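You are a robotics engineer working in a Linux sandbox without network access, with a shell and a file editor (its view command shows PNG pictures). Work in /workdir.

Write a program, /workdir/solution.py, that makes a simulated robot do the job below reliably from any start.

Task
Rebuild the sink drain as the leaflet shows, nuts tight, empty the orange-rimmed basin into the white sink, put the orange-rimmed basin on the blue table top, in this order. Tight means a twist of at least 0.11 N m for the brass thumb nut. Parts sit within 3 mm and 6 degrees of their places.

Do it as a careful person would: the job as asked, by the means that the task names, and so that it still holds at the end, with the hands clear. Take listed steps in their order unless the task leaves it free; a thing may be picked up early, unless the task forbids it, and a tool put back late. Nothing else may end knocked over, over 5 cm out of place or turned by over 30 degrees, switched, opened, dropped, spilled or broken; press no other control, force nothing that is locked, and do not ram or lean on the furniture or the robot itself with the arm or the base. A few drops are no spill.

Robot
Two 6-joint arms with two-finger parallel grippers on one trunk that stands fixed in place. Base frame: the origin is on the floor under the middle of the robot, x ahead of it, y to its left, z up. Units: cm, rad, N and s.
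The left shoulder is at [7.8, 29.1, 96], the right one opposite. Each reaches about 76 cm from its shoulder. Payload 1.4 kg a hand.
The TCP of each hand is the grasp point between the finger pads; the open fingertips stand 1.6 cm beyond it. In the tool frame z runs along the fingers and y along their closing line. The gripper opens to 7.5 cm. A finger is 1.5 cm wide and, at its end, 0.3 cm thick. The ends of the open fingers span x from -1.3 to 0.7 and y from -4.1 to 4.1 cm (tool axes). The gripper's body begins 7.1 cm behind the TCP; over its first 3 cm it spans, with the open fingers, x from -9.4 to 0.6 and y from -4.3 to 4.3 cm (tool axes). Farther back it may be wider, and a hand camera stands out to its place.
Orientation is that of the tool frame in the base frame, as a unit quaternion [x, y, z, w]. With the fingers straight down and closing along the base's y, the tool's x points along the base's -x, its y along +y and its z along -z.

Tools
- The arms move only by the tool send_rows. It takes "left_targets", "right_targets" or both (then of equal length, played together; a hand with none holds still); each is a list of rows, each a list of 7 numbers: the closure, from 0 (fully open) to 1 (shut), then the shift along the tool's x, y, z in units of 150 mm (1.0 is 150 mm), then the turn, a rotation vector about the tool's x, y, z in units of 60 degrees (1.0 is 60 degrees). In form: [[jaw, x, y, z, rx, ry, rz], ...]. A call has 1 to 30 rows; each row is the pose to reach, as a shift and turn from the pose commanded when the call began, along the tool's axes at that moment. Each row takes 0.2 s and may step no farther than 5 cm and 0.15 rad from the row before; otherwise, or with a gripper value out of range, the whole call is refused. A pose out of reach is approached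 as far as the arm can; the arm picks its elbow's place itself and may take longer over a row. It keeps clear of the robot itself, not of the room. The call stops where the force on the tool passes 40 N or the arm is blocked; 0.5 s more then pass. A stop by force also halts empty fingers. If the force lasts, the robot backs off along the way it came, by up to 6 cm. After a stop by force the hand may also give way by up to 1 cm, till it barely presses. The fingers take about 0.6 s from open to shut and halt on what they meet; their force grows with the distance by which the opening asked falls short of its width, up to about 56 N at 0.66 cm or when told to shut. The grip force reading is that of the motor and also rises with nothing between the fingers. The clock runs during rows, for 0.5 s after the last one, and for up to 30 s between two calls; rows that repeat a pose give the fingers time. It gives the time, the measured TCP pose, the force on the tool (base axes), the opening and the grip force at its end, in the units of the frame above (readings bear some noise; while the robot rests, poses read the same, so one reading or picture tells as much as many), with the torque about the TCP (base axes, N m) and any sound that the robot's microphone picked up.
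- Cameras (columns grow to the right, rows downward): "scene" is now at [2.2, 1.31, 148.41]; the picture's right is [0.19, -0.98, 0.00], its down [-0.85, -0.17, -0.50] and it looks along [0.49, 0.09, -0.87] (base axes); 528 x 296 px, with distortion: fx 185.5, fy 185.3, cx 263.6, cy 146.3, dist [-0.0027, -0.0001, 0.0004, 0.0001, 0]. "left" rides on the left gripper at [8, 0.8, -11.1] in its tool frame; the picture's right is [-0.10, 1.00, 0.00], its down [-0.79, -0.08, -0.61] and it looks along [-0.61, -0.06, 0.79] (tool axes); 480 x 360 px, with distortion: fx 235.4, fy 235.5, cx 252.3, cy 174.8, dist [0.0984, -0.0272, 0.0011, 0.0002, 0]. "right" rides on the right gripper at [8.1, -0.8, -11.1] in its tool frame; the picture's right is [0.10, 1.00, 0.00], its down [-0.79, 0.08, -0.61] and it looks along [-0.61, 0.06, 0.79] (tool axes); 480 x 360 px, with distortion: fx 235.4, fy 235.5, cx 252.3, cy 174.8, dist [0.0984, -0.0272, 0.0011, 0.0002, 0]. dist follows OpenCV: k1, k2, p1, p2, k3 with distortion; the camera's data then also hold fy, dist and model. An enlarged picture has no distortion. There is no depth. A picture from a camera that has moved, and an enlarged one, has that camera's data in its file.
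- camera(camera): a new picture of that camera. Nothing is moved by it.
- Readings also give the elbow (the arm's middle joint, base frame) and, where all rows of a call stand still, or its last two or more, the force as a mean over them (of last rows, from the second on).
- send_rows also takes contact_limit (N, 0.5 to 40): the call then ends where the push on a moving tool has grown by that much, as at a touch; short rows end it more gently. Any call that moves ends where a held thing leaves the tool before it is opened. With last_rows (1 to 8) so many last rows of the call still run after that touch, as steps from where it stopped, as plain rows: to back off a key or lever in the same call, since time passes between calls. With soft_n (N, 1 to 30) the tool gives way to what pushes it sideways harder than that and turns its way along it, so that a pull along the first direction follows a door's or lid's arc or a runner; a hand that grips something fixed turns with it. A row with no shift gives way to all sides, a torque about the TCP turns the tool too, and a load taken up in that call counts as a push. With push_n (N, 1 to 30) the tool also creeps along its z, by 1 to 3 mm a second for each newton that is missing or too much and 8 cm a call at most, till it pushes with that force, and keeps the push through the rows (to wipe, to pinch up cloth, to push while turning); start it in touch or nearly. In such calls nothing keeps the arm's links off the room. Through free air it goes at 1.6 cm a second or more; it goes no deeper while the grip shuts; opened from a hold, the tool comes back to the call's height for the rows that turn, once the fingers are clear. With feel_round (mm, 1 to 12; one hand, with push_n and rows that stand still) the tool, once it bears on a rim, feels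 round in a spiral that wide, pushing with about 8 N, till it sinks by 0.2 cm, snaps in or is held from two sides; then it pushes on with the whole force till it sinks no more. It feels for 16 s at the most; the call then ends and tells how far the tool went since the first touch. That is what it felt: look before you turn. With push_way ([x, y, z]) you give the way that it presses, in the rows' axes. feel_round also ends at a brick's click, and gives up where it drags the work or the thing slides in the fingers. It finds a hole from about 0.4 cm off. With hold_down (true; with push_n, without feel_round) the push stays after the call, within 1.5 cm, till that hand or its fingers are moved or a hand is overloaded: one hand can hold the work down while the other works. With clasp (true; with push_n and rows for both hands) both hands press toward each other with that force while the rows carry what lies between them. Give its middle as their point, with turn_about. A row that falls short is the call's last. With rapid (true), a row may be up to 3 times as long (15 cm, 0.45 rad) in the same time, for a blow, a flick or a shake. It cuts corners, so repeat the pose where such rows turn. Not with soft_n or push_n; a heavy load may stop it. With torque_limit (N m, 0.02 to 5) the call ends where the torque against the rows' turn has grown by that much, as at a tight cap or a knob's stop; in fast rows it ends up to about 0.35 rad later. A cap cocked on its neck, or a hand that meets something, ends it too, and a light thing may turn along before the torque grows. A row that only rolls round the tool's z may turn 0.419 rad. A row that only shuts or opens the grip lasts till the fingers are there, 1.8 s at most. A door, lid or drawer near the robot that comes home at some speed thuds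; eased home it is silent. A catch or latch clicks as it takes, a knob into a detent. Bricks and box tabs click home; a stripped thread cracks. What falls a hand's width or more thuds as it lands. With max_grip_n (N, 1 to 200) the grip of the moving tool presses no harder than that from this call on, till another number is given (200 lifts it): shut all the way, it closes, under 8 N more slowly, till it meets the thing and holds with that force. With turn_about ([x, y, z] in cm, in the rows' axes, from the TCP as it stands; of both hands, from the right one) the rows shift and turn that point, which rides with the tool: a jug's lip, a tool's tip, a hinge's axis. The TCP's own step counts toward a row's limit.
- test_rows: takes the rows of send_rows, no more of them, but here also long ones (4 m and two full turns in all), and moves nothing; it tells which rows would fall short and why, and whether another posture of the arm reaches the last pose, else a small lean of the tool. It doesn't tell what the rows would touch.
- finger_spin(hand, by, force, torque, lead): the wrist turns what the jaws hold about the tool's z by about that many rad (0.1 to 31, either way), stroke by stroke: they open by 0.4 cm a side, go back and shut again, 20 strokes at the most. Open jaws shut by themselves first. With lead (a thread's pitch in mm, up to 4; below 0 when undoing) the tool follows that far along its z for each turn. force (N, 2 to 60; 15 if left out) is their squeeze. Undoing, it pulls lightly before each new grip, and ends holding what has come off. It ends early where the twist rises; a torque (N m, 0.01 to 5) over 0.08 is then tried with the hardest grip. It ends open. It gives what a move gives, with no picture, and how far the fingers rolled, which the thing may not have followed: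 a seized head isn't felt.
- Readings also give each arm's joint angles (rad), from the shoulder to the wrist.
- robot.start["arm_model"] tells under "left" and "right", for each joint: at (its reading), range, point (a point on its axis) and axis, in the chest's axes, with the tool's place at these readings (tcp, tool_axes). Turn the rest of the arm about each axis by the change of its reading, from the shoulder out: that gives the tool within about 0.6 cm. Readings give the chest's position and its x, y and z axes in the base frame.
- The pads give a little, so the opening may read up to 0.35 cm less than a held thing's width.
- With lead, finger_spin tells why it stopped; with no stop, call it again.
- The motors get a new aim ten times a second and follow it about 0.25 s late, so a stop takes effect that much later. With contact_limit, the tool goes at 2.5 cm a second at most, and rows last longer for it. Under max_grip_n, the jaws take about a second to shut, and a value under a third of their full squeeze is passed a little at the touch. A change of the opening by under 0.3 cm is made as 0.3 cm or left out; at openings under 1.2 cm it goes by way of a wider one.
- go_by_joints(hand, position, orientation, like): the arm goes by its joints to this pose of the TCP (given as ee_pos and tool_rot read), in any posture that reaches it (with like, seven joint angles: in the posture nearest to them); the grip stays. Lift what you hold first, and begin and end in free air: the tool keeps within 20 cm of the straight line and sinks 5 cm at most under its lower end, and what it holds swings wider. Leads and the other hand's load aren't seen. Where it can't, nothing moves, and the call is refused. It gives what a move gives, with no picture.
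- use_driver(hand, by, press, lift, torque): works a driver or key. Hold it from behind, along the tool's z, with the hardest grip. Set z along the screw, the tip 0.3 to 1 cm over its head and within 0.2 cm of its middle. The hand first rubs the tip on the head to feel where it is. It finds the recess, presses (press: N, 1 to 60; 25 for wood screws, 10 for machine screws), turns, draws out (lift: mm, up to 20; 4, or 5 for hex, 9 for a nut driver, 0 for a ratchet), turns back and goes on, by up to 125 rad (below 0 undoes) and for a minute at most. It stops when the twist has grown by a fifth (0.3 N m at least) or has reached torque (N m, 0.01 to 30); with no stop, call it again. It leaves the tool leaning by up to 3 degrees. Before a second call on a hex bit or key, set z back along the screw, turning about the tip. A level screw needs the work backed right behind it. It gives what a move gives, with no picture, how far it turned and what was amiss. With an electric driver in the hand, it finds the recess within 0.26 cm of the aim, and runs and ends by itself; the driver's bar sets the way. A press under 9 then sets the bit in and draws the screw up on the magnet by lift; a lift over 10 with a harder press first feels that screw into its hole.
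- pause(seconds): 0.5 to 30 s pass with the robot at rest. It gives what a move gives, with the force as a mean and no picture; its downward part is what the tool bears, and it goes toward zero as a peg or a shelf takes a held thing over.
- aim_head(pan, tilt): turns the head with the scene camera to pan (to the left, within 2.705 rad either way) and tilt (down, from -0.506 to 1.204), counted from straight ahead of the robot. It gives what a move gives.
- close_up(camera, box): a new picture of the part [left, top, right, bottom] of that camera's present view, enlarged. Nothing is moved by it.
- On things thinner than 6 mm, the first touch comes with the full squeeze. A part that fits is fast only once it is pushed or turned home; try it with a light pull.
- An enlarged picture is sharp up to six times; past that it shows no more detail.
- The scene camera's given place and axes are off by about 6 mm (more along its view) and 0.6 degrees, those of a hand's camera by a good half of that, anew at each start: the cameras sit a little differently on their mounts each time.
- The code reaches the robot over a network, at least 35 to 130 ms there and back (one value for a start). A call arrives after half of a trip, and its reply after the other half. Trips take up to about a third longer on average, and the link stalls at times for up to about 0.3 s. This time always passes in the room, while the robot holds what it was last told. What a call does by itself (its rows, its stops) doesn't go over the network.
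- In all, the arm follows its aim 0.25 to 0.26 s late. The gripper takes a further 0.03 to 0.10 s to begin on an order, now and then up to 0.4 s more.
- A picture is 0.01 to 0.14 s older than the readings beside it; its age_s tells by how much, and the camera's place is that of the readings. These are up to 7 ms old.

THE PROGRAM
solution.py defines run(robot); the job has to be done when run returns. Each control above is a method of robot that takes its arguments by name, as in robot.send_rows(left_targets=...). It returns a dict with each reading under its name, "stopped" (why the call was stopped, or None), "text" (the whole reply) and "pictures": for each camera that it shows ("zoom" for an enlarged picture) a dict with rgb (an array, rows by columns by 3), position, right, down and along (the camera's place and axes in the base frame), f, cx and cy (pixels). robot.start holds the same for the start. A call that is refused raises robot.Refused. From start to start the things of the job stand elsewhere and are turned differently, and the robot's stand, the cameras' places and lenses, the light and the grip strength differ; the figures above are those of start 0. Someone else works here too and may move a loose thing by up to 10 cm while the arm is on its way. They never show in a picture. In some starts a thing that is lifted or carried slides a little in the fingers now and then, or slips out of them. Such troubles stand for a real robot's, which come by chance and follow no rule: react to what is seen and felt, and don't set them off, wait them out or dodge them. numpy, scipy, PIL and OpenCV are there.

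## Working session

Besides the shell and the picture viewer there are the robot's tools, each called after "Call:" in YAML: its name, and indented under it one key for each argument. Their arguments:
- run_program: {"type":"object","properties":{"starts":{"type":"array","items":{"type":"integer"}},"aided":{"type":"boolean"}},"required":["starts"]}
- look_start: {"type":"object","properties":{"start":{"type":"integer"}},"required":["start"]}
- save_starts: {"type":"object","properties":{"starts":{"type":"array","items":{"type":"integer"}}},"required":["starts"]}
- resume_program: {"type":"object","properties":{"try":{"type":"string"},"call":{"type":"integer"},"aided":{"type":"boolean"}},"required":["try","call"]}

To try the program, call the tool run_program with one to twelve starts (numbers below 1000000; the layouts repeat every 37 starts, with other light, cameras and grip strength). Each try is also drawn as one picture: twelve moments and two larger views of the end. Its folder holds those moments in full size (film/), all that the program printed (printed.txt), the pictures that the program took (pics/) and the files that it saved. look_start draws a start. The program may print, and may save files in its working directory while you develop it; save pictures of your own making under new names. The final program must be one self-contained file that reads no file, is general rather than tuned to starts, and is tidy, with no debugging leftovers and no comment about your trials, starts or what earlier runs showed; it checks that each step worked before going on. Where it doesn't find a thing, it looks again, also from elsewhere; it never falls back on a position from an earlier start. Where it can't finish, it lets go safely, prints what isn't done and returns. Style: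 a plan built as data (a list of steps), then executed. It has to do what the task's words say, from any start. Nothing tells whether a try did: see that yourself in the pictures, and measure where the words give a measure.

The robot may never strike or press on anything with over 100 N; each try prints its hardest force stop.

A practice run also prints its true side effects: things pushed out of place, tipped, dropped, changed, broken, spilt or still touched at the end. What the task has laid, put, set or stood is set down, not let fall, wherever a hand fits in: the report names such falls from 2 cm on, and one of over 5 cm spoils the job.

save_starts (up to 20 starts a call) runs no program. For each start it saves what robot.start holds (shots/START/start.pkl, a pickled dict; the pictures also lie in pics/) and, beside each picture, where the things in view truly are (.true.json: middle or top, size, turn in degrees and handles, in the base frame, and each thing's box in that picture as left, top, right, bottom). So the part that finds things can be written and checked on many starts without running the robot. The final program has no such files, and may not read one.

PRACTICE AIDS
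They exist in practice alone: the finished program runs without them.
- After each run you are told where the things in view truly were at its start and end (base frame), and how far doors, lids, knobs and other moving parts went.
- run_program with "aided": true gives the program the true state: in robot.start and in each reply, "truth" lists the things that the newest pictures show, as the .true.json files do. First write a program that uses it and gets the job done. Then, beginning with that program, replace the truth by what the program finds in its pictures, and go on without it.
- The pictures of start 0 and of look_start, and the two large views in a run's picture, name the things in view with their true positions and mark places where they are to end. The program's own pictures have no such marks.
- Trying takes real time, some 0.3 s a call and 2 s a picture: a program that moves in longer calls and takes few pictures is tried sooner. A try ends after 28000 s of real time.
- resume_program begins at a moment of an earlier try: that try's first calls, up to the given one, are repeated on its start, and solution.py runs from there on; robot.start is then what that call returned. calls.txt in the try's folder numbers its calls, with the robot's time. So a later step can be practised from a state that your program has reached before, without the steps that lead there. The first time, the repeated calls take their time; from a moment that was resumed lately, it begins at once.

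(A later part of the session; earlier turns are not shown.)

Call:
run_program:
  starts: [46,53,41,42,44,47,50,52]
  aided: true

```text
start 46: the program ran to its end; ended at 1100 s after 546 calls; force stops 0; side effects: spilled 9 ml or g; something was spilt; picture: runs/048_start46/film.png
truly, at the start (base frame, cm): teal trap cup middle [20.7, 32.9, 76.0], turned -152.0 degrees; orange float ball middle [20.3, 12.1, 75.1], turned 147.0 degrees; black seal ring middle [27.4, 11.5, 74.4], turned -89.0 degrees; blue dip funnel middle [45.1, 24.1, 75.7], turned 81.0 degrees; yellow hair sieve middle [40.5, 10.3, 74.7], turned 49.0 degrees; cream drain grate middle [36.8, 36.1, 75.1], turned -108.0 degrees; brass thumb nut middle [25.2, 19.5, 74.7], turned 179.0 degrees; brass thumb nut middle [27.7, 27.3, 74.7], turned 4.0 degrees; orange-rimmed basin middle [43.7, -50.5, 79.8], turned 29.0 degrees; blue table top top [47.9, -10.0, 74.0], turned -90.0 degrees; grey ball rest middle [20.9, 23.0, 74.2], turned -90.0 degrees
truly, at the end (base frame, cm): teal trap cup middle [36.8, -10.0, 61.3], turned 123.0 degrees; orange float ball middle [36.9, -9.9, 60.8], turned 83.0 degrees; black seal ring middle [37.0, -10.1, 64.5], turned -96.0 degrees; blue dip funnel middle [37.0, -10.1, 64.0], turned 38.0 degrees; yellow hair sieve middle [37.0, -9.8, 65.5], turned -2.0 degrees; cream drain grate middle [37.0, -10.0, 67.5], turned -90.0 degrees; brass thumb nut middle [36.9, -6.1, 67.5], turned -21.0 degrees; brass thumb nut middle [36.9, -13.9, 67.5], turned -14.0 degrees; orange-rimmed basin middle [43.6, -51.2, 79.8], turned 25.0 degrees; blue table top top [47.9, -10.0, 74.0], turned -90.0 degrees; grey ball rest middle [20.9, 23.0, 74.2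], turned -90.0 degrees
truly, parts that move: long wall tap lever turns from 0 (shut) to 80 (open) degrees: 0 at the start, 0 to 0 on the way, 0 at the end
[546 1100s p95] DONE

start 53: the program ran to its end; ended at 1175 s after 549 calls; force stops 0; side effects: none; picture: runs/048_start53/film.png
truly, at the start (base frame, cm): teal trap cup middle [45.8, 27.8, 76.0], turned 49.0 degrees; orange float ball middle [65.7, 15.1, 75.1], turned 166.0 degrees; black seal ring middle [43.2, 17.7, 74.4], turned -112.0 degrees; blue dip funnel middle [51.7, 12.4, 75.7], turned -91.0 degrees; yellow hair sieve middle [43.5, 38.7, 74.7], turned 4.0 degrees; cream drain grate middle [56.6, 23.1, 75.1], turned 5.0 degrees; brass thumb nut middle [31.8, 8.4, 74.7], turned 138.0 degrees; brass thumb nut middle [58.3, 32.9, 74.7], turned -6.0 degrees; orange-rimmed basin middle [52.6, -47.2, 79.8], turned -164.0 degrees; blue table top top [62.9, -10.0, 74.0], turned -90.0 degrees; grey ball rest middle [35.9, 23.0, 74.2], turned -90.0 degrees
truly, at the end (base frame, cm): teal trap cup middle [51.8, -10.1, 61.3], turned -24.0 degrees; black seal ring middle [51.9, -9.9, 64.5], turned -151.0 degrees; blue dip funnel middle [51.9, -10.1, 64.0], turned -113.0 degrees; yellow hair sieve middle [52.0, -10.2, 65.5], turned -63.0 degrees; cream drain grate middle [51.8, -10.1, 67.5], turned -89.0 degrees; brass thumb nut middle [51.9, -6.1, 67.5], turned 127.0 degrees; brass thumb nut middle [51.9, -13.9, 67.5], turned -87.0 degrees; orange-rimmed basin middle [52.5, -48.0, 79.8], turned -169.0 degrees; blue table top top [62.9, -10.0, 74.0], turned -90.0 degrees; grey ball rest middle [35.9, 23.0, 74.2], turned -90.0 degrees
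truly, parts that move: long wall tap lever turns from 0 (shut) to 80 (open) degrees: 0 at the start, 0 to 0 on the way, 0 at the end
[549 1175s p93] DONE

start 41: the program ran to its end; ended at 1149 s after 538 calls; force stops 0; side effects: spilled 15 ml or g; something was spilt; picture: runs/048_start41/film.png
truly, at the start (base frame, cm): teal trap cup middle [56.4, 34.2, 76.0], turned 26.0 degrees; orange float ball middle [45.9, 13.3, 75.1], turned -75.0 degrees; black seal ring middle [46.3, 44.2, 74.4], turned -17.0 degrees; blue dip funnel middle [44.8, 26.6, 75.7], turned -74.0 degrees; yellow hair sieve middle [32.5, 15.2, 74.7], turned 176.0 degrees; cream drain grate middle [60.1, 22.5, 75.1], turned -142.0 degrees; brass thumb nut middle [47.2, 35.9, 74.7], turned -164.0 degrees; brass thumb nut middle [39.3, 17.9, 74.7], turned -144.0 degrees; orange-rimmed basin middle [55.4, -51.2, 79.8], turned 28.0 degrees; blue table top top [62.9, -10.0, 74.0], turned -90.0 degrees; grey ball rest middle [35.9, 23.0, 74.2], turned -90.0 degrees
truly, at the end (base frame, cm): teal trap cup middle [51.9, -10.1, 61.3], turned -1.0 degrees; orange float ball middle [52.0, -10.2, 60.8], turned -73.0 degrees; black seal ring middle [51.9, -10.1, 64.5], turned -40.0 degrees; blue dip funnel middle [51.9, -10.0, 64.0], turned -111.0 degrees; yellow hair sieve middle [52.0, -9.9, 65.5], turned 137.0 degrees; cream drain grate middle [52.0, -10.1, 67.5], turned -90.0 degrees; brass thumb nut middle [51.9, -13.9, 67.5], turned 125.0 degrees; brass thumb nut middle [51.9, -6.1, 67.5], turned -172.0 degrees; orange-rimmed basin middle [50.7, -50.2, 79.8], turned 25.0 degrees; blue table top top [62.9, -10.0, 74.0], turned -90.0 degrees; grey ball rest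 middle [35.9, 23.0, 74.2], turned -90.0 degrees
[538 1149s p91] DONE

start 42: the program ran to its end; ended at 1007 s after 469 calls; force stops 1, the hardest at 45 N; side effects: spilled 23 ml or g; something was spilt; picture: runs/048_start42/film.png
truly, at the start (base frame, cm): teal trap cup middle [34.7, 16.7, 76.0], turned -156.0 degrees; orange float ball middle [27.0, 5.7, 75.5], turned 153.0 degrees; black seal ring middle [31.8, 34.3, 74.4], turned -16.0 degrees; blue dip funnel middle [60.0, 8.3, 75.7], turned 28.0 degrees; yellow hair sieve middle [43.3, 15.4, 74.7], turned 40.0 degrees; cream drain grate middle [53.9, 32.7, 75.1], turned 134.0 degrees; brass thumb nut middle [62.5, 19.3, 74.7], turned 69.0 degrees; brass thumb nut middle [44.9, 44.2, 74.7], turned -47.0 degrees; orange-rimmed basin middle [45.0, -53.5, 79.8], turned -60.0 degrees; blue table top top [57.9, -10.0, 74.0], turned -90.0 degrees; grey ball rest middle [30.9, 23.0, 74.2], turned -90.0 degrees
truly, at the end (base frame, cm): teal trap cup middle [46.9, -10.1, 61.3], turned 155.0 degrees; black seal ring middle [46.8, -10.0, 64.5], turned -109.0 degrees; blue dip funnel middle [46.9, -10.1, 64.0], turned 4.0 degrees; yellow hair sieve middle [47.0, -9.9, 65.5], turned 13.0 degrees; cream drain grate middle [46.8, -10.0, 67.5], turned 90.0 degrees; brass thumb nut middle [46.9, -6.1, 67.5], turned 29.0 degrees; brass thumb nut middle [46.9, -13.9, 67.5], turned -137.0 degrees; orange-rimmed basin middle [35.9, -52.6, 79.8], turned -81.0 degrees; blue table top top [57.9, -10.0, 74.0], turned -90.0 degrees; grey ball rest middle [30.9, 23.0, 74.2], turned -90.0 degrees
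truly, parts that move: long wall tap lever turns from 0 (shut) to 80 (open) degrees: 0 at the start, 0 to 0 on the way, 0 at the end
[469 1007s p87] DONE

start 44: the program ran to its end; ended at 510 s after 273 calls; force stops 0; side effects: none; picture: runs/048_start44/film.png
truly, at the start (base frame, cm): teal trap cup middle [32.1, 36.2, 76.0], turned 59.0 degrees; orange float ball middle [26.1, 39.7, 75.1], turned -110.0 degrees; black seal ring middle [36.5, 44.6, 74.4], turned -80.0 degrees; blue dip funnel middle [48.6, 17.5, 75.7], turned 158.0 degrees; yellow hair sieve middle [40.2, 27.4, 74.7], turned 62.0 degrees; cream drain grate middle [56.2, 32.9, 75.1], turned 176.0 degrees; brass thumb nut middle [26.4, 27.8, 74.7], turned 163.0 degrees; brass thumb nut middle [34.4, 20.4, 74.7], turned -154.0 degrees; orange-rimmed basin middle [47.0, -46.1, 79.8], turned -157.0 degrees; blue table top top [57.9, -5.0, 74.0], turned -90.0 degrees; grey ball rest middle [30.9, 28.0, 74.2], turned -90.0 degrees
truly, at the end (base frame, cm): teal trap cup middle [47.0, -5.0, 61.3], turned 20.0 degrees; orange float ball middle [46.8, -5.1, 60.8], turned 158.0 degrees; black seal ring middle [47.1, -4.9, 64.9], turned -179.0 degrees; blue dip funnel middle [48.6, 17.5, 75.7], turned 158.0 degrees; yellow hair sieve middle [46.0, 26.9, 74.7], turned 61.0 degrees; cream drain grate middle [56.2, 32.9, 75.1], turned 176.0 degrees; brass thumb nut middle [26.4, 27.8, 74.7], turned 163.0 degrees; brass thumb nut middle [34.4, 20.4, 74.7], turned -154.0 degrees; orange-rimmed basin middle [47.0, -46.1, 79.8], turned -157.0 degrees; blue table top top [57.9, -5.0, 74.0], turned -90.0 degrees; grey ball rest middle [30.9, 28.0, 74.2], turned -90.0 degrees
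truly, parts that move: long wall tap lever turns from 0 (shut) to 80 (open) degrees: 0 at the start, 0 to 0 on the way, 0 at the end
[271 502s p67] FAILED put in the seal ring the ring is not where it was seen

start 47: the program ran to its end; ended at 334 s after 232 calls; force stops 25, the hardest at 48 N; side effects: drain body is still touched; picture: runs/048_start47/film.png
truly, at the start (base frame, cm): teal trap cup middle [28.1, 44.1, 76.0], turned 100.0 degrees; orange float ball middle [35.1, 42.8, 75.1], turned 32.0 degrees; black seal ring middle [35.8, 29.5, 74.4], turned 67.0 degrees; blue dip funnel middle [52.5, 29.6, 75.7], turned 30.0 degrees; yellow hair sieve middle [36.3, 53.8, 74.7], turned -77.0 degrees; cream drain grate middle [53.5, 40.1, 75.1], turned 84.0 degrees; brass thumb nut middle [26.6, 55.2, 74.7], turned 45.0 degrees; brass thumb nut middle [50.3, 49.0, 74.7], turned -25.0 degrees; orange-rimmed basin middle [46.2, -35.4, 79.8], turned -70.0 degrees; blue table top top [52.9, 5.0, 74.0], turned -90.0 degrees; grey ball rest middle [25.9, 38.0, 74.2], turned -90.0 degrees
truly, at the end (base frame, cm): teal trap cup middle [41.8, 5.0, 61.3], turned 29.0 degrees; orange float ball middle [41.8, 5.2, 60.8], turned -22.0 degrees; black seal ring middle [42.0, 5.0, 64.5], turned -1.0 degrees; blue dip funnel middle [41.9, 4.9, 64.0], turned -17.0 degrees; yellow hair sieve middle [36.3, 53.8, 74.7], turned -77.0 degrees; cream drain grate middle [53.5, 40.1, 75.1], turned 84.0 degrees; brass thumb nut middle [26.6, 55.2, 74.7], turned 45.0 degrees; brass thumb nut middle [50.3, 49.0, 74.7], turned -25.0 degrees; orange-rimmed basin middle [46.2, -35.4, 79.8], turned -70.0 degrees; blue table top top [52.9, 5.0, 74.0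], turned -90.0 degrees; grey ball rest middle [25.9, 38.0, 74.2], turned -90.0 degrees
[229 330s p47] FAILED put in the hair sieve the left arm did not get where it should
The left hand is not clear: the left arm did not get where it should.

start 50: the program ran to its end; ended at 702 s after 406 calls; force stops 0; side effects: none; picture: runs/048_start50/film.png
truly, at the start (base frame, cm): teal trap cup middle [52.0, 47.1, 76.0], turned -30.0 degrees; orange float ball middle [36.4, 46.5, 75.1], turned -5.0 degrees; black seal ring middle [33.4, 29.6, 74.4], turned 50.0 degrees; blue dip funnel middle [48.5, 24.7, 75.7], turned 64.0 degrees; yellow hair sieve middle [28.7, 49.1, 74.7], turned -45.0 degrees; cream drain grate middle [46.1, 36.5, 75.1], turned -79.0 degrees; brass thumb nut middle [43.2, 54.4, 74.7], turned -49.0 degrees; brass thumb nut middle [36.5, 37.6, 74.7], turned -12.0 degrees; orange-rimmed basin middle [46.2, -32.8, 79.8], turned -13.0 degrees; blue table top top [57.9, 5.0, 74.0], turned -90.0 degrees; grey ball rest middle [30.9, 38.0, 74.2], turned -90.0 degrees
truly, at the end (base frame, cm): blue dip funnel middle [47.0, 4.9, 64.0], turned 29.0 degrees; yellow hair sieve middle [55.5, 37.0, 74.7], turned -59.0 degrees; cream drain grate middle [46.1, 36.5, 75.1], turned -79.0 degrees; brass thumb nut middle [43.2, 54.4, 74.7], turned -49.0 degrees; brass thumb nut middle [36.5, 37.6, 74.7], turned -12.0 degrees; orange-rimmed basin middle [46.2, -32.8, 79.8], turned -13.0 degrees; blue table top top [57.9, 5.0, 74.0], turned -90.0 degrees; grey ball rest middle [30.9, 38.0, 74.2], turned -90.0 degrees
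[405 698s p104] FAILED put in the hair sieve the sieve is not where it was seen

start 52: the program ran to its end; ended at 1200 s after 583 calls; force stops 0; side effects: none; picture: runs/048_start52/film.png
truly, at the start (base frame, cm): teal trap cup middle [48.3, 17.0, 76.0], turned -161.0 degrees; orange float ball middle [29.2, 20.1, 75.1], turned -126.0 degrees; black seal ring middle [35.9, 27.4, 74.4], turned -65.0 degrees; blue dip funnel middle [57.2, 25.3, 75.7], turned 80.0 degrees; yellow hair sieve middle [48.2, 30.7, 74.7], turned 141.0 degrees; cream drain grate middle [30.6, 39.7, 75.1], turned -116.0 degrees; brass thumb nut middle [47.6, 23.7, 74.7], turned -132.0 degrees; brass thumb nut middle [42.2, 13.6, 74.7], turned 81.0 degrees; orange-rimmed basin middle [41.6, -46.2, 79.8], turned -156.0 degrees; blue table top top [52.9, -5.0, 74.0], turned -90.0 degrees; grey ball rest middle [25.9, 28.0, 74.2], turned -90.0 degrees
truly, at the end (base frame, cm): teal trap cup middle [41.9, -5.0, 61.3], turned -150.0 degrees; orange float ball middle [41.7, -5.1, 60.8], turned -172.0 degrees; black seal ring middle [41.7, -5.0, 64.5], turned -123.0 degrees; yellow hair sieve middle [42.0, -5.1, 65.5], turned 97.0 degrees; cream drain grate middle [42.0, -5.1, 67.5], turned 90.0 degrees; brass thumb nut middle [41.9, -8.9, 67.5], turned 154.0 degrees; brass thumb nut middle [41.9, -1.1, 67.5], turned 19.0 degrees; orange-rimmed basin middle [41.2, -46.5, 79.8], turned -159.0 degrees; blue table top top [52.9, -5.0, 74.0], turned -90.0 degrees; grey ball rest middle [25.9, 28.0, 74.2], turned -90.0 degrees
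truly, parts that move: long wall tap lever turns from 0 (shut) to 80 (open) degrees: 0 at the start, 0 to 0 on the way, 0 at the end
[583 1200s p101] DONE
```

```bash
cd /workdir && ls runs | tail -20
```

```text
044_start4
044_start8
045_start9
046_start9
047_start11
047_start14
047_start16
047_start17
047_start18
047_start19
047_start3
047_start9
048_start41
048_start42
048_start44
048_start46
048_start47
048_start50
048_start52
048_start53
```

```bash
cd /workdir/dev && cat src/f_basin.py
```

```text
# ------------------------------------------------------------------ the basin

BASIN_SHAPE = np.vstack([circle(BASIN_RADIUS, 10.2, 24), circle(14.5, BASIN_HEIGHT, 24), circle(12.2, 5.0, 24), circle(10.7, 0, 24)])
LIP = np.array([14.0, 0.0, 11.5])
BASIN_WEIGHT, USUAL_WATER = 2.5, 4.2        # N
RIM_DEPTH = 5.8
CARRY_Z = 79.0
POUR_Z = 70.0
BRINK, DRY_TILT, FULL_TILT = 0.7, 1.36, 1.55        # no water runs yet; the last has run; the tilt that is aimed for
POUR_RATE = 0.1                             # rad/s; faster, the stream is wider than the drain
BEHIND = 2.4                                # how far the stream is thrown from the lip

# the grip's angle from the lip, the lip's direction, and how far past the drain the lip is before the tilt begins
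POURS = [(grip, direction, ahead) for grip in np.radians([-150, -142, -135, -127])
         for direction in np.radians(np.arange(-97.5, -40, 7.5)) for ahead in (10.0, 4.0)]


def rim_grip(depth=RIM_DEPTH):
    """The tool's pose astride the rim on the basin's x axis, slanting in under its skirt."""
    along = np.array([-np.sin(0.65), 0.0, -np.cos(0.65)])
    closing = np.array([np.cos(0.65), 0.0, -np.sin(0.65)])
    R = np.c_[np.cross(closing, along), closing, along] @ rot_y(-0.36)
    return Pose(np.array([14.2, 0.0, 10.85]) + depth * along, R) @ Pose(-TIP)


def sags(hand, q, basin, water):
    """How far the joints give under the basin at a pose: for its own weight, and for so much water."""
    points, axes, _ = chain(hand.side, q)
    downhill = -basin.R[2, :2] / max(np.sin(basin.tilt), 1e-6)
    pool = np.r_[downhill * np.interp(basin.tilt, (0, 0.2, 0.4, 1.3), (0, 4.2, 6.1, 10.5)), min(3.3, 0.8 + 3 * basin.tilt)]
    levers = basin([5.5 * UP, pool])[:, None] - hand.errors[6:9] - points
    moments = 0.01 * (levers[..., 0] * axes[:, 1] - levers[..., 1] * axes[:, 0])
    return moments * JOINT_GIVE * [[BASIN_WEIGHT], [water * ramp(basin.tilt, 1.45, 0.95)]]


def basin_margin(site, hand, basin, held):
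    """Above 0 where the arm can hold the basin at a pose, and both keep clear of everything."""
    tool = basin @ held.inverse()
    q = hand.joints_for(tool)
    if joint_room(q) < 0:
        return -1.0
    joints = chain(hand.side, q)[0]
    arm = np.vstack([np.linspace(joints[k], joints[k + 1], 6) for k in (1, 2, 3)] + [wrist_points(hand.side, q)])
    shape, body = basin(BASIN_SHAPE), tool(BODY_POINTS)
    command = q - sags(hand, q, basin, USUAL_WATER).sum(0)

    def off_other_arm(points):
        return level_distance(points, arm_root(-hand.side)).min() - 6.5

    clear = min(site.off_tap(np.vstack([shape, body])) - 1.5, site.off_tap(arm) - 5.0, site.before_leaflet(shape).min(),
                off_other_arm(shape), off_other_arm(body) - 1.0, off_other_arm(arm) - 5.0,
                (np.abs(shape) - CHEST).max(1).min(), shape[:, 0].min() - 12.0, body_clearance(tool),
                body_clearance(forward(hand.side, command)),
                body[:, 2].min() - RIM_Z - 1.5, arm[:, 2].min() - RIM_Z - 6.0,
                np.linalg.norm(shape[:, None] - arm, axis=-1).min() - 5.0)
    return min(joint_room(q), joint_room(command), clear / 15)


def tilted(site, pour, tilt):
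    """The basin's pose, its x axis through the grip, that sends the stream into the drain."""
    grip, direction, ahead = pour
    R = rot_z(direction)
    lip = site.drain + R[:, 0] * np.interp(tilt, (0, BRINK, 1.3, FULL_TILT), (ahead, -BEHIND, -BEHIND, -1.0))
    basin = Pose(lip - R @ rot_y(tilt) @ LIP, R @ rot_y(tilt) @ rot_z(grip))
    points = basin(BASIN_SHAPE)
    least = np.maximum(max(POUR_Z, CARRY_Z - 13 * tilt), RIM_Z + 2.5 - 2.0 * np.maximum(0, site.in_sink(points) - 2.0))
    return basin.shifted(UP * (least - points[:, 2]).max())


def between(first, last):
    """Even steps from one pose of the basin to another."""
    return first.steps_to(last, 5.0, 0.25)


def least_margin(site, hand, poses, floor=0.0):
    least, held = 1.0, rim_grip().inverse()
    for pose in poses:
        least = min(least, basin_margin(site, hand, pose, held))
        if least <= floor:
            break
    return least


def plan_pour(site, hand, foot, tabs):
    """Where to grip the basin and how to tilt it, with the widest margins: the grip's direction and the pour."""
    pours = [(least_margin(site, hand, (tilted(site, pour, tilt) for tilt in (FULL_TILT, 0.0, BRINK, 1.27, 0.98, 0.35))), pour)
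             for pour in POURS]
    best = (0.0, None)
    for margin, pour in sorted(pours, key=lambda choice: -choice[0]):
        if margin <= best[0]:
            break
        over_sink = tilted(site, pour, 0.0)
        for yaw in np.arange(-np.pi, np.pi, 0.1):
            place = Pose(foot, rot_z(yaw))
            if abs(wrap(yaw - tabs, np.pi)) > 0.6 and hand.room(place @ rim_grip(-4.0)) > 0.05:
                lifted = place.shifted(UP * (CARRY_Z - TABLE_Z))
                merit = (min(margin, least_margin(site, hand, [place, lifted] + between(lifted, over_sink), best[0]))
                         - 0.01 * abs(wrap(yaw - over_sink.yaw)))
                best = (merit, (yaw, pour)) if merit > best[0] else best
    if best[1] is None:
        raise Trouble("the arm cannot pour from where the basin stands")
    return best[1]


def basin_in(site, view):
    """The foot of the basin that a picture shows on the table, or None."""
    places = grid(site.drain[:2] - (45, 85), site.drain[:2] + (50, 10), TABLE_Z, 0.5)
    foot, score = best_patch(places, patch_scores(view, "basin", places))
    if score < 0.3:
        return None
    found = fit(view, "basin", fit(view, "basin", Pose(foot), 0.8, 0.02).pose, 0.4, 0.02)
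    return found.pose.p if found.good() and found.pose.tilt < 0.1 and abs(found.pose.p[2] - TABLE_Z) < 3.5 else None


def find_basin(site):
    for reach in (0, 15):
        view = site.head_view(site.drain[0] + np.array([-25 - reach, 28 + reach]),
                              site.drain[1] + np.array([-68, -15 + reach]), [TABLE_Z, TABLE_Z + BASIN_HEIGHT])
        foot = basin_in(site, view)
        if foot is not None:
            return np.r_[foot[:2], TABLE_Z]
    raise Trouble("the basin was not found")


def grip_basin(site):
    """Shut the right hand on the basin's rim.  Gives the pour that this grip was chosen for."""
    hand = site.hands["right"]
    foot = find_basin(site)
    hand.ask_gap(5.0)
    site.go_to_see(hand, foot + BASIN_HEIGHT * UP, 0.0, 0.8, 36.0)
    view = hand.look()
    foot = basin_in(site, view)
    if foot is None:
        raise Trouble("the basin is not where it was seen")
    yaw, pour = plan_pour(site, hand, foot, find_tabs(view, foot))
    place = Pose(foot, rot_z(yaw))
    site.travel(hand, place @ rim_grip(-4.0))
    hand.creep(place @ rim_grip(-3.0))
    found = fit(hand.look(), "basin", place, 0.5, 0.01)
    if not found.good(0.5, 0.1) or norm(found.pose.p - place.p) > 2.5:
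        raise Trouble("the basin is not where it was seen")
    place = Pose(found.pose.p, place.R)
    for depth in (-1.5, 0.5, 2.5, 4.3, RIM_DEPTH):
        miss = hand.creep(place @ rim_grip(depth))
    site.basin_way, hand.held = [place], hand.pose().inverse() @ place
    hand.set_gap(0.0, rows=3, max_grip_n=200)
    if norm(miss) > 0.8 or not 1.5 < hand.gap < 3.4:
        raise Trouble("the fingers missed the basin's rim")
    hand.load = "basin"
    return pour


def under_load(site, hand, basin, share=1.0):
    """The command with which the arm, bearing a share of the basin's weight, has it at a pose."""
    q = hand.joints_for(basin @ hand.held.inverse())
    if q is None:
        raise Trouble("the basin is out of the arm's reach")
    return forward(hand.side, q - share * sags(hand, q, basin, site.water).sum(0))


def carry(site, poses, shares=1.0):
    """Take the basin through poses, one in each row.  True if the arm was not stopped."""
    hand = site.hands["right"]
    done = hand.send([under_load(site, hand, *step) for step in zip(poses, np.broadcast_to(shares, len(poses)))])
    if done:
        hand.goal = poses[-1] @ hand.held.inverse()
    else:
        hand.command = hand.aim = under_load(site, hand, hand.goal @ hand.held)
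    return done


def carry_to(site, pose, speed=8.0):
    """Take the basin to a pose on a straight line, in short calls, between which the grip is checked."""
    hand = site.hands["right"]
    for _ in range(3):
        poses = (hand.goal @ hand.held).steps_to(pose, 0.2 * speed, 0.01 * speed)
        if all(hand.holds() and carry(site, poses[first:first + 8]) for first in range(0, len(poses), 8)):
            return
    raise Trouble("the arm was stopped with the basin" if hand.holds() else "the basin slipped out of the fingers")


def weigh(site, hand):
    """Tell from how far the joints give how much water the basin holds."""
    q = hand.joints_at(hand.reading())
    own, each_newton = sags(hand, q, hand.pose() @ hand.held, 1.0)
    site.water = max(0.0, float((q - inverse(hand.side, hand.command) - own) @ each_newton / (each_newton @ each_newton)))


def sight_basin_held(hand):
    """See by its far rim how the basin has swung in the fingers, and take that into account."""
    view = hand.look()
    pivot = view.tool(-UP)
    found = fit(view, "basin", view.tool @ hand.held, 0.1, (0.03, 0.1),
                lambda points: np.linalg.norm(points - pivot, axis=1) > 19, pivot)
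    if found.good(0.3, 0.1):
        hand.held = view.tool.inverse() @ found.pose
    if hand.gap < 1.5 or norm(hand.held.axis - rim_grip().inverse().axis) > 0.25:
        raise Trouble("the basin slid in the fingers")


def pour_out(site, pour):
    """Lift the gripped basin, bring it over the sink, and tilt it evenly till it is empty."""
    hand, place = site.hands["right"], site.basin_way[0]
    carry(site, [place] * 5, np.linspace(0.2, 1.0, 5))
    for height in (2.5, CARRY_Z - TABLE_Z):
        carry_to(site, place.shifted(UP * height), 3.0)
        weigh(site, hand)
        sight_basin_held(hand)
    site.basin_way.append(place.shifted(UP * (CARRY_Z - TABLE_Z)))
    for tilt in (0.0, BRINK / 2, BRINK):
        carry_to(site, tilted(site, pour, tilt))
        site.basin_way.append(tilted(site, pour, tilt))
        sight_basin_held(hand)
    tilts = np.r_[np.arange(BRINK + 0.1, DRY_TILT, 0.2 * POUR_RATE), np.linspace(DRY_TILT, FULL_TILT, 3)]
    whole = carry(site, [tilted(site, pour, tilt) for tilt in tilts])
    site.link.call("pause", seconds=3.0)
    reached = (hand.pose() @ hand.held).tilt
    site.basin_way += [tilted(site, pour, tilt) for tilt in (1.0, 1.28) if tilt < reached]
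    sight_basin_held(hand)
    if not whole or (hand.pose() @ hand.held).tilt < DRY_TILT:
        raise Trouble("the basin was not tilted far enough")
    site.water = 0.0


def set_basin_down(site):
    """Take the basin back the way it came, set it down, and draw the fingers off its rim."""
    hand = site.hands["right"]
    if not site.basin_way:
        return
    if hand.holds():
        while len(site.basin_way) > 1:
            carry_to(site, site.basin_way[-1])
            site.basin_way.pop()
        carry_to(site, site.basin_way[0].shifted(UP * 0.3), 3.0)
        carry(site, site.basin_way * 5, np.linspace(1.0, 0.0, 5))
    hand.load, site.basin_way = None, []
    hand.set_gap(5.0, rows=3)
    hand.move(hand.goal @ rim_grip().inverse() @ rim_grip(-4.0), 5.0)


def empty_basin(site):
    for tries_left in (3, 2, 1, 0):
        try:
            return pour_out(site, grip_basin(site))
        except Trouble:
            if not tries_left:
                raise
            set_basin_down(site)


def put_basin_down(site):
    """Set the basin down where it stood, and check that it stands there."""
    set_basin_down(site)
    foot = find_basin(site)
    if abs(foot[1] - site.drain[1]) > TABLE_SIDE - 5 or site.in_sink(foot) > -8:
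        raise Trouble("the basin does not stand on the table top")
```

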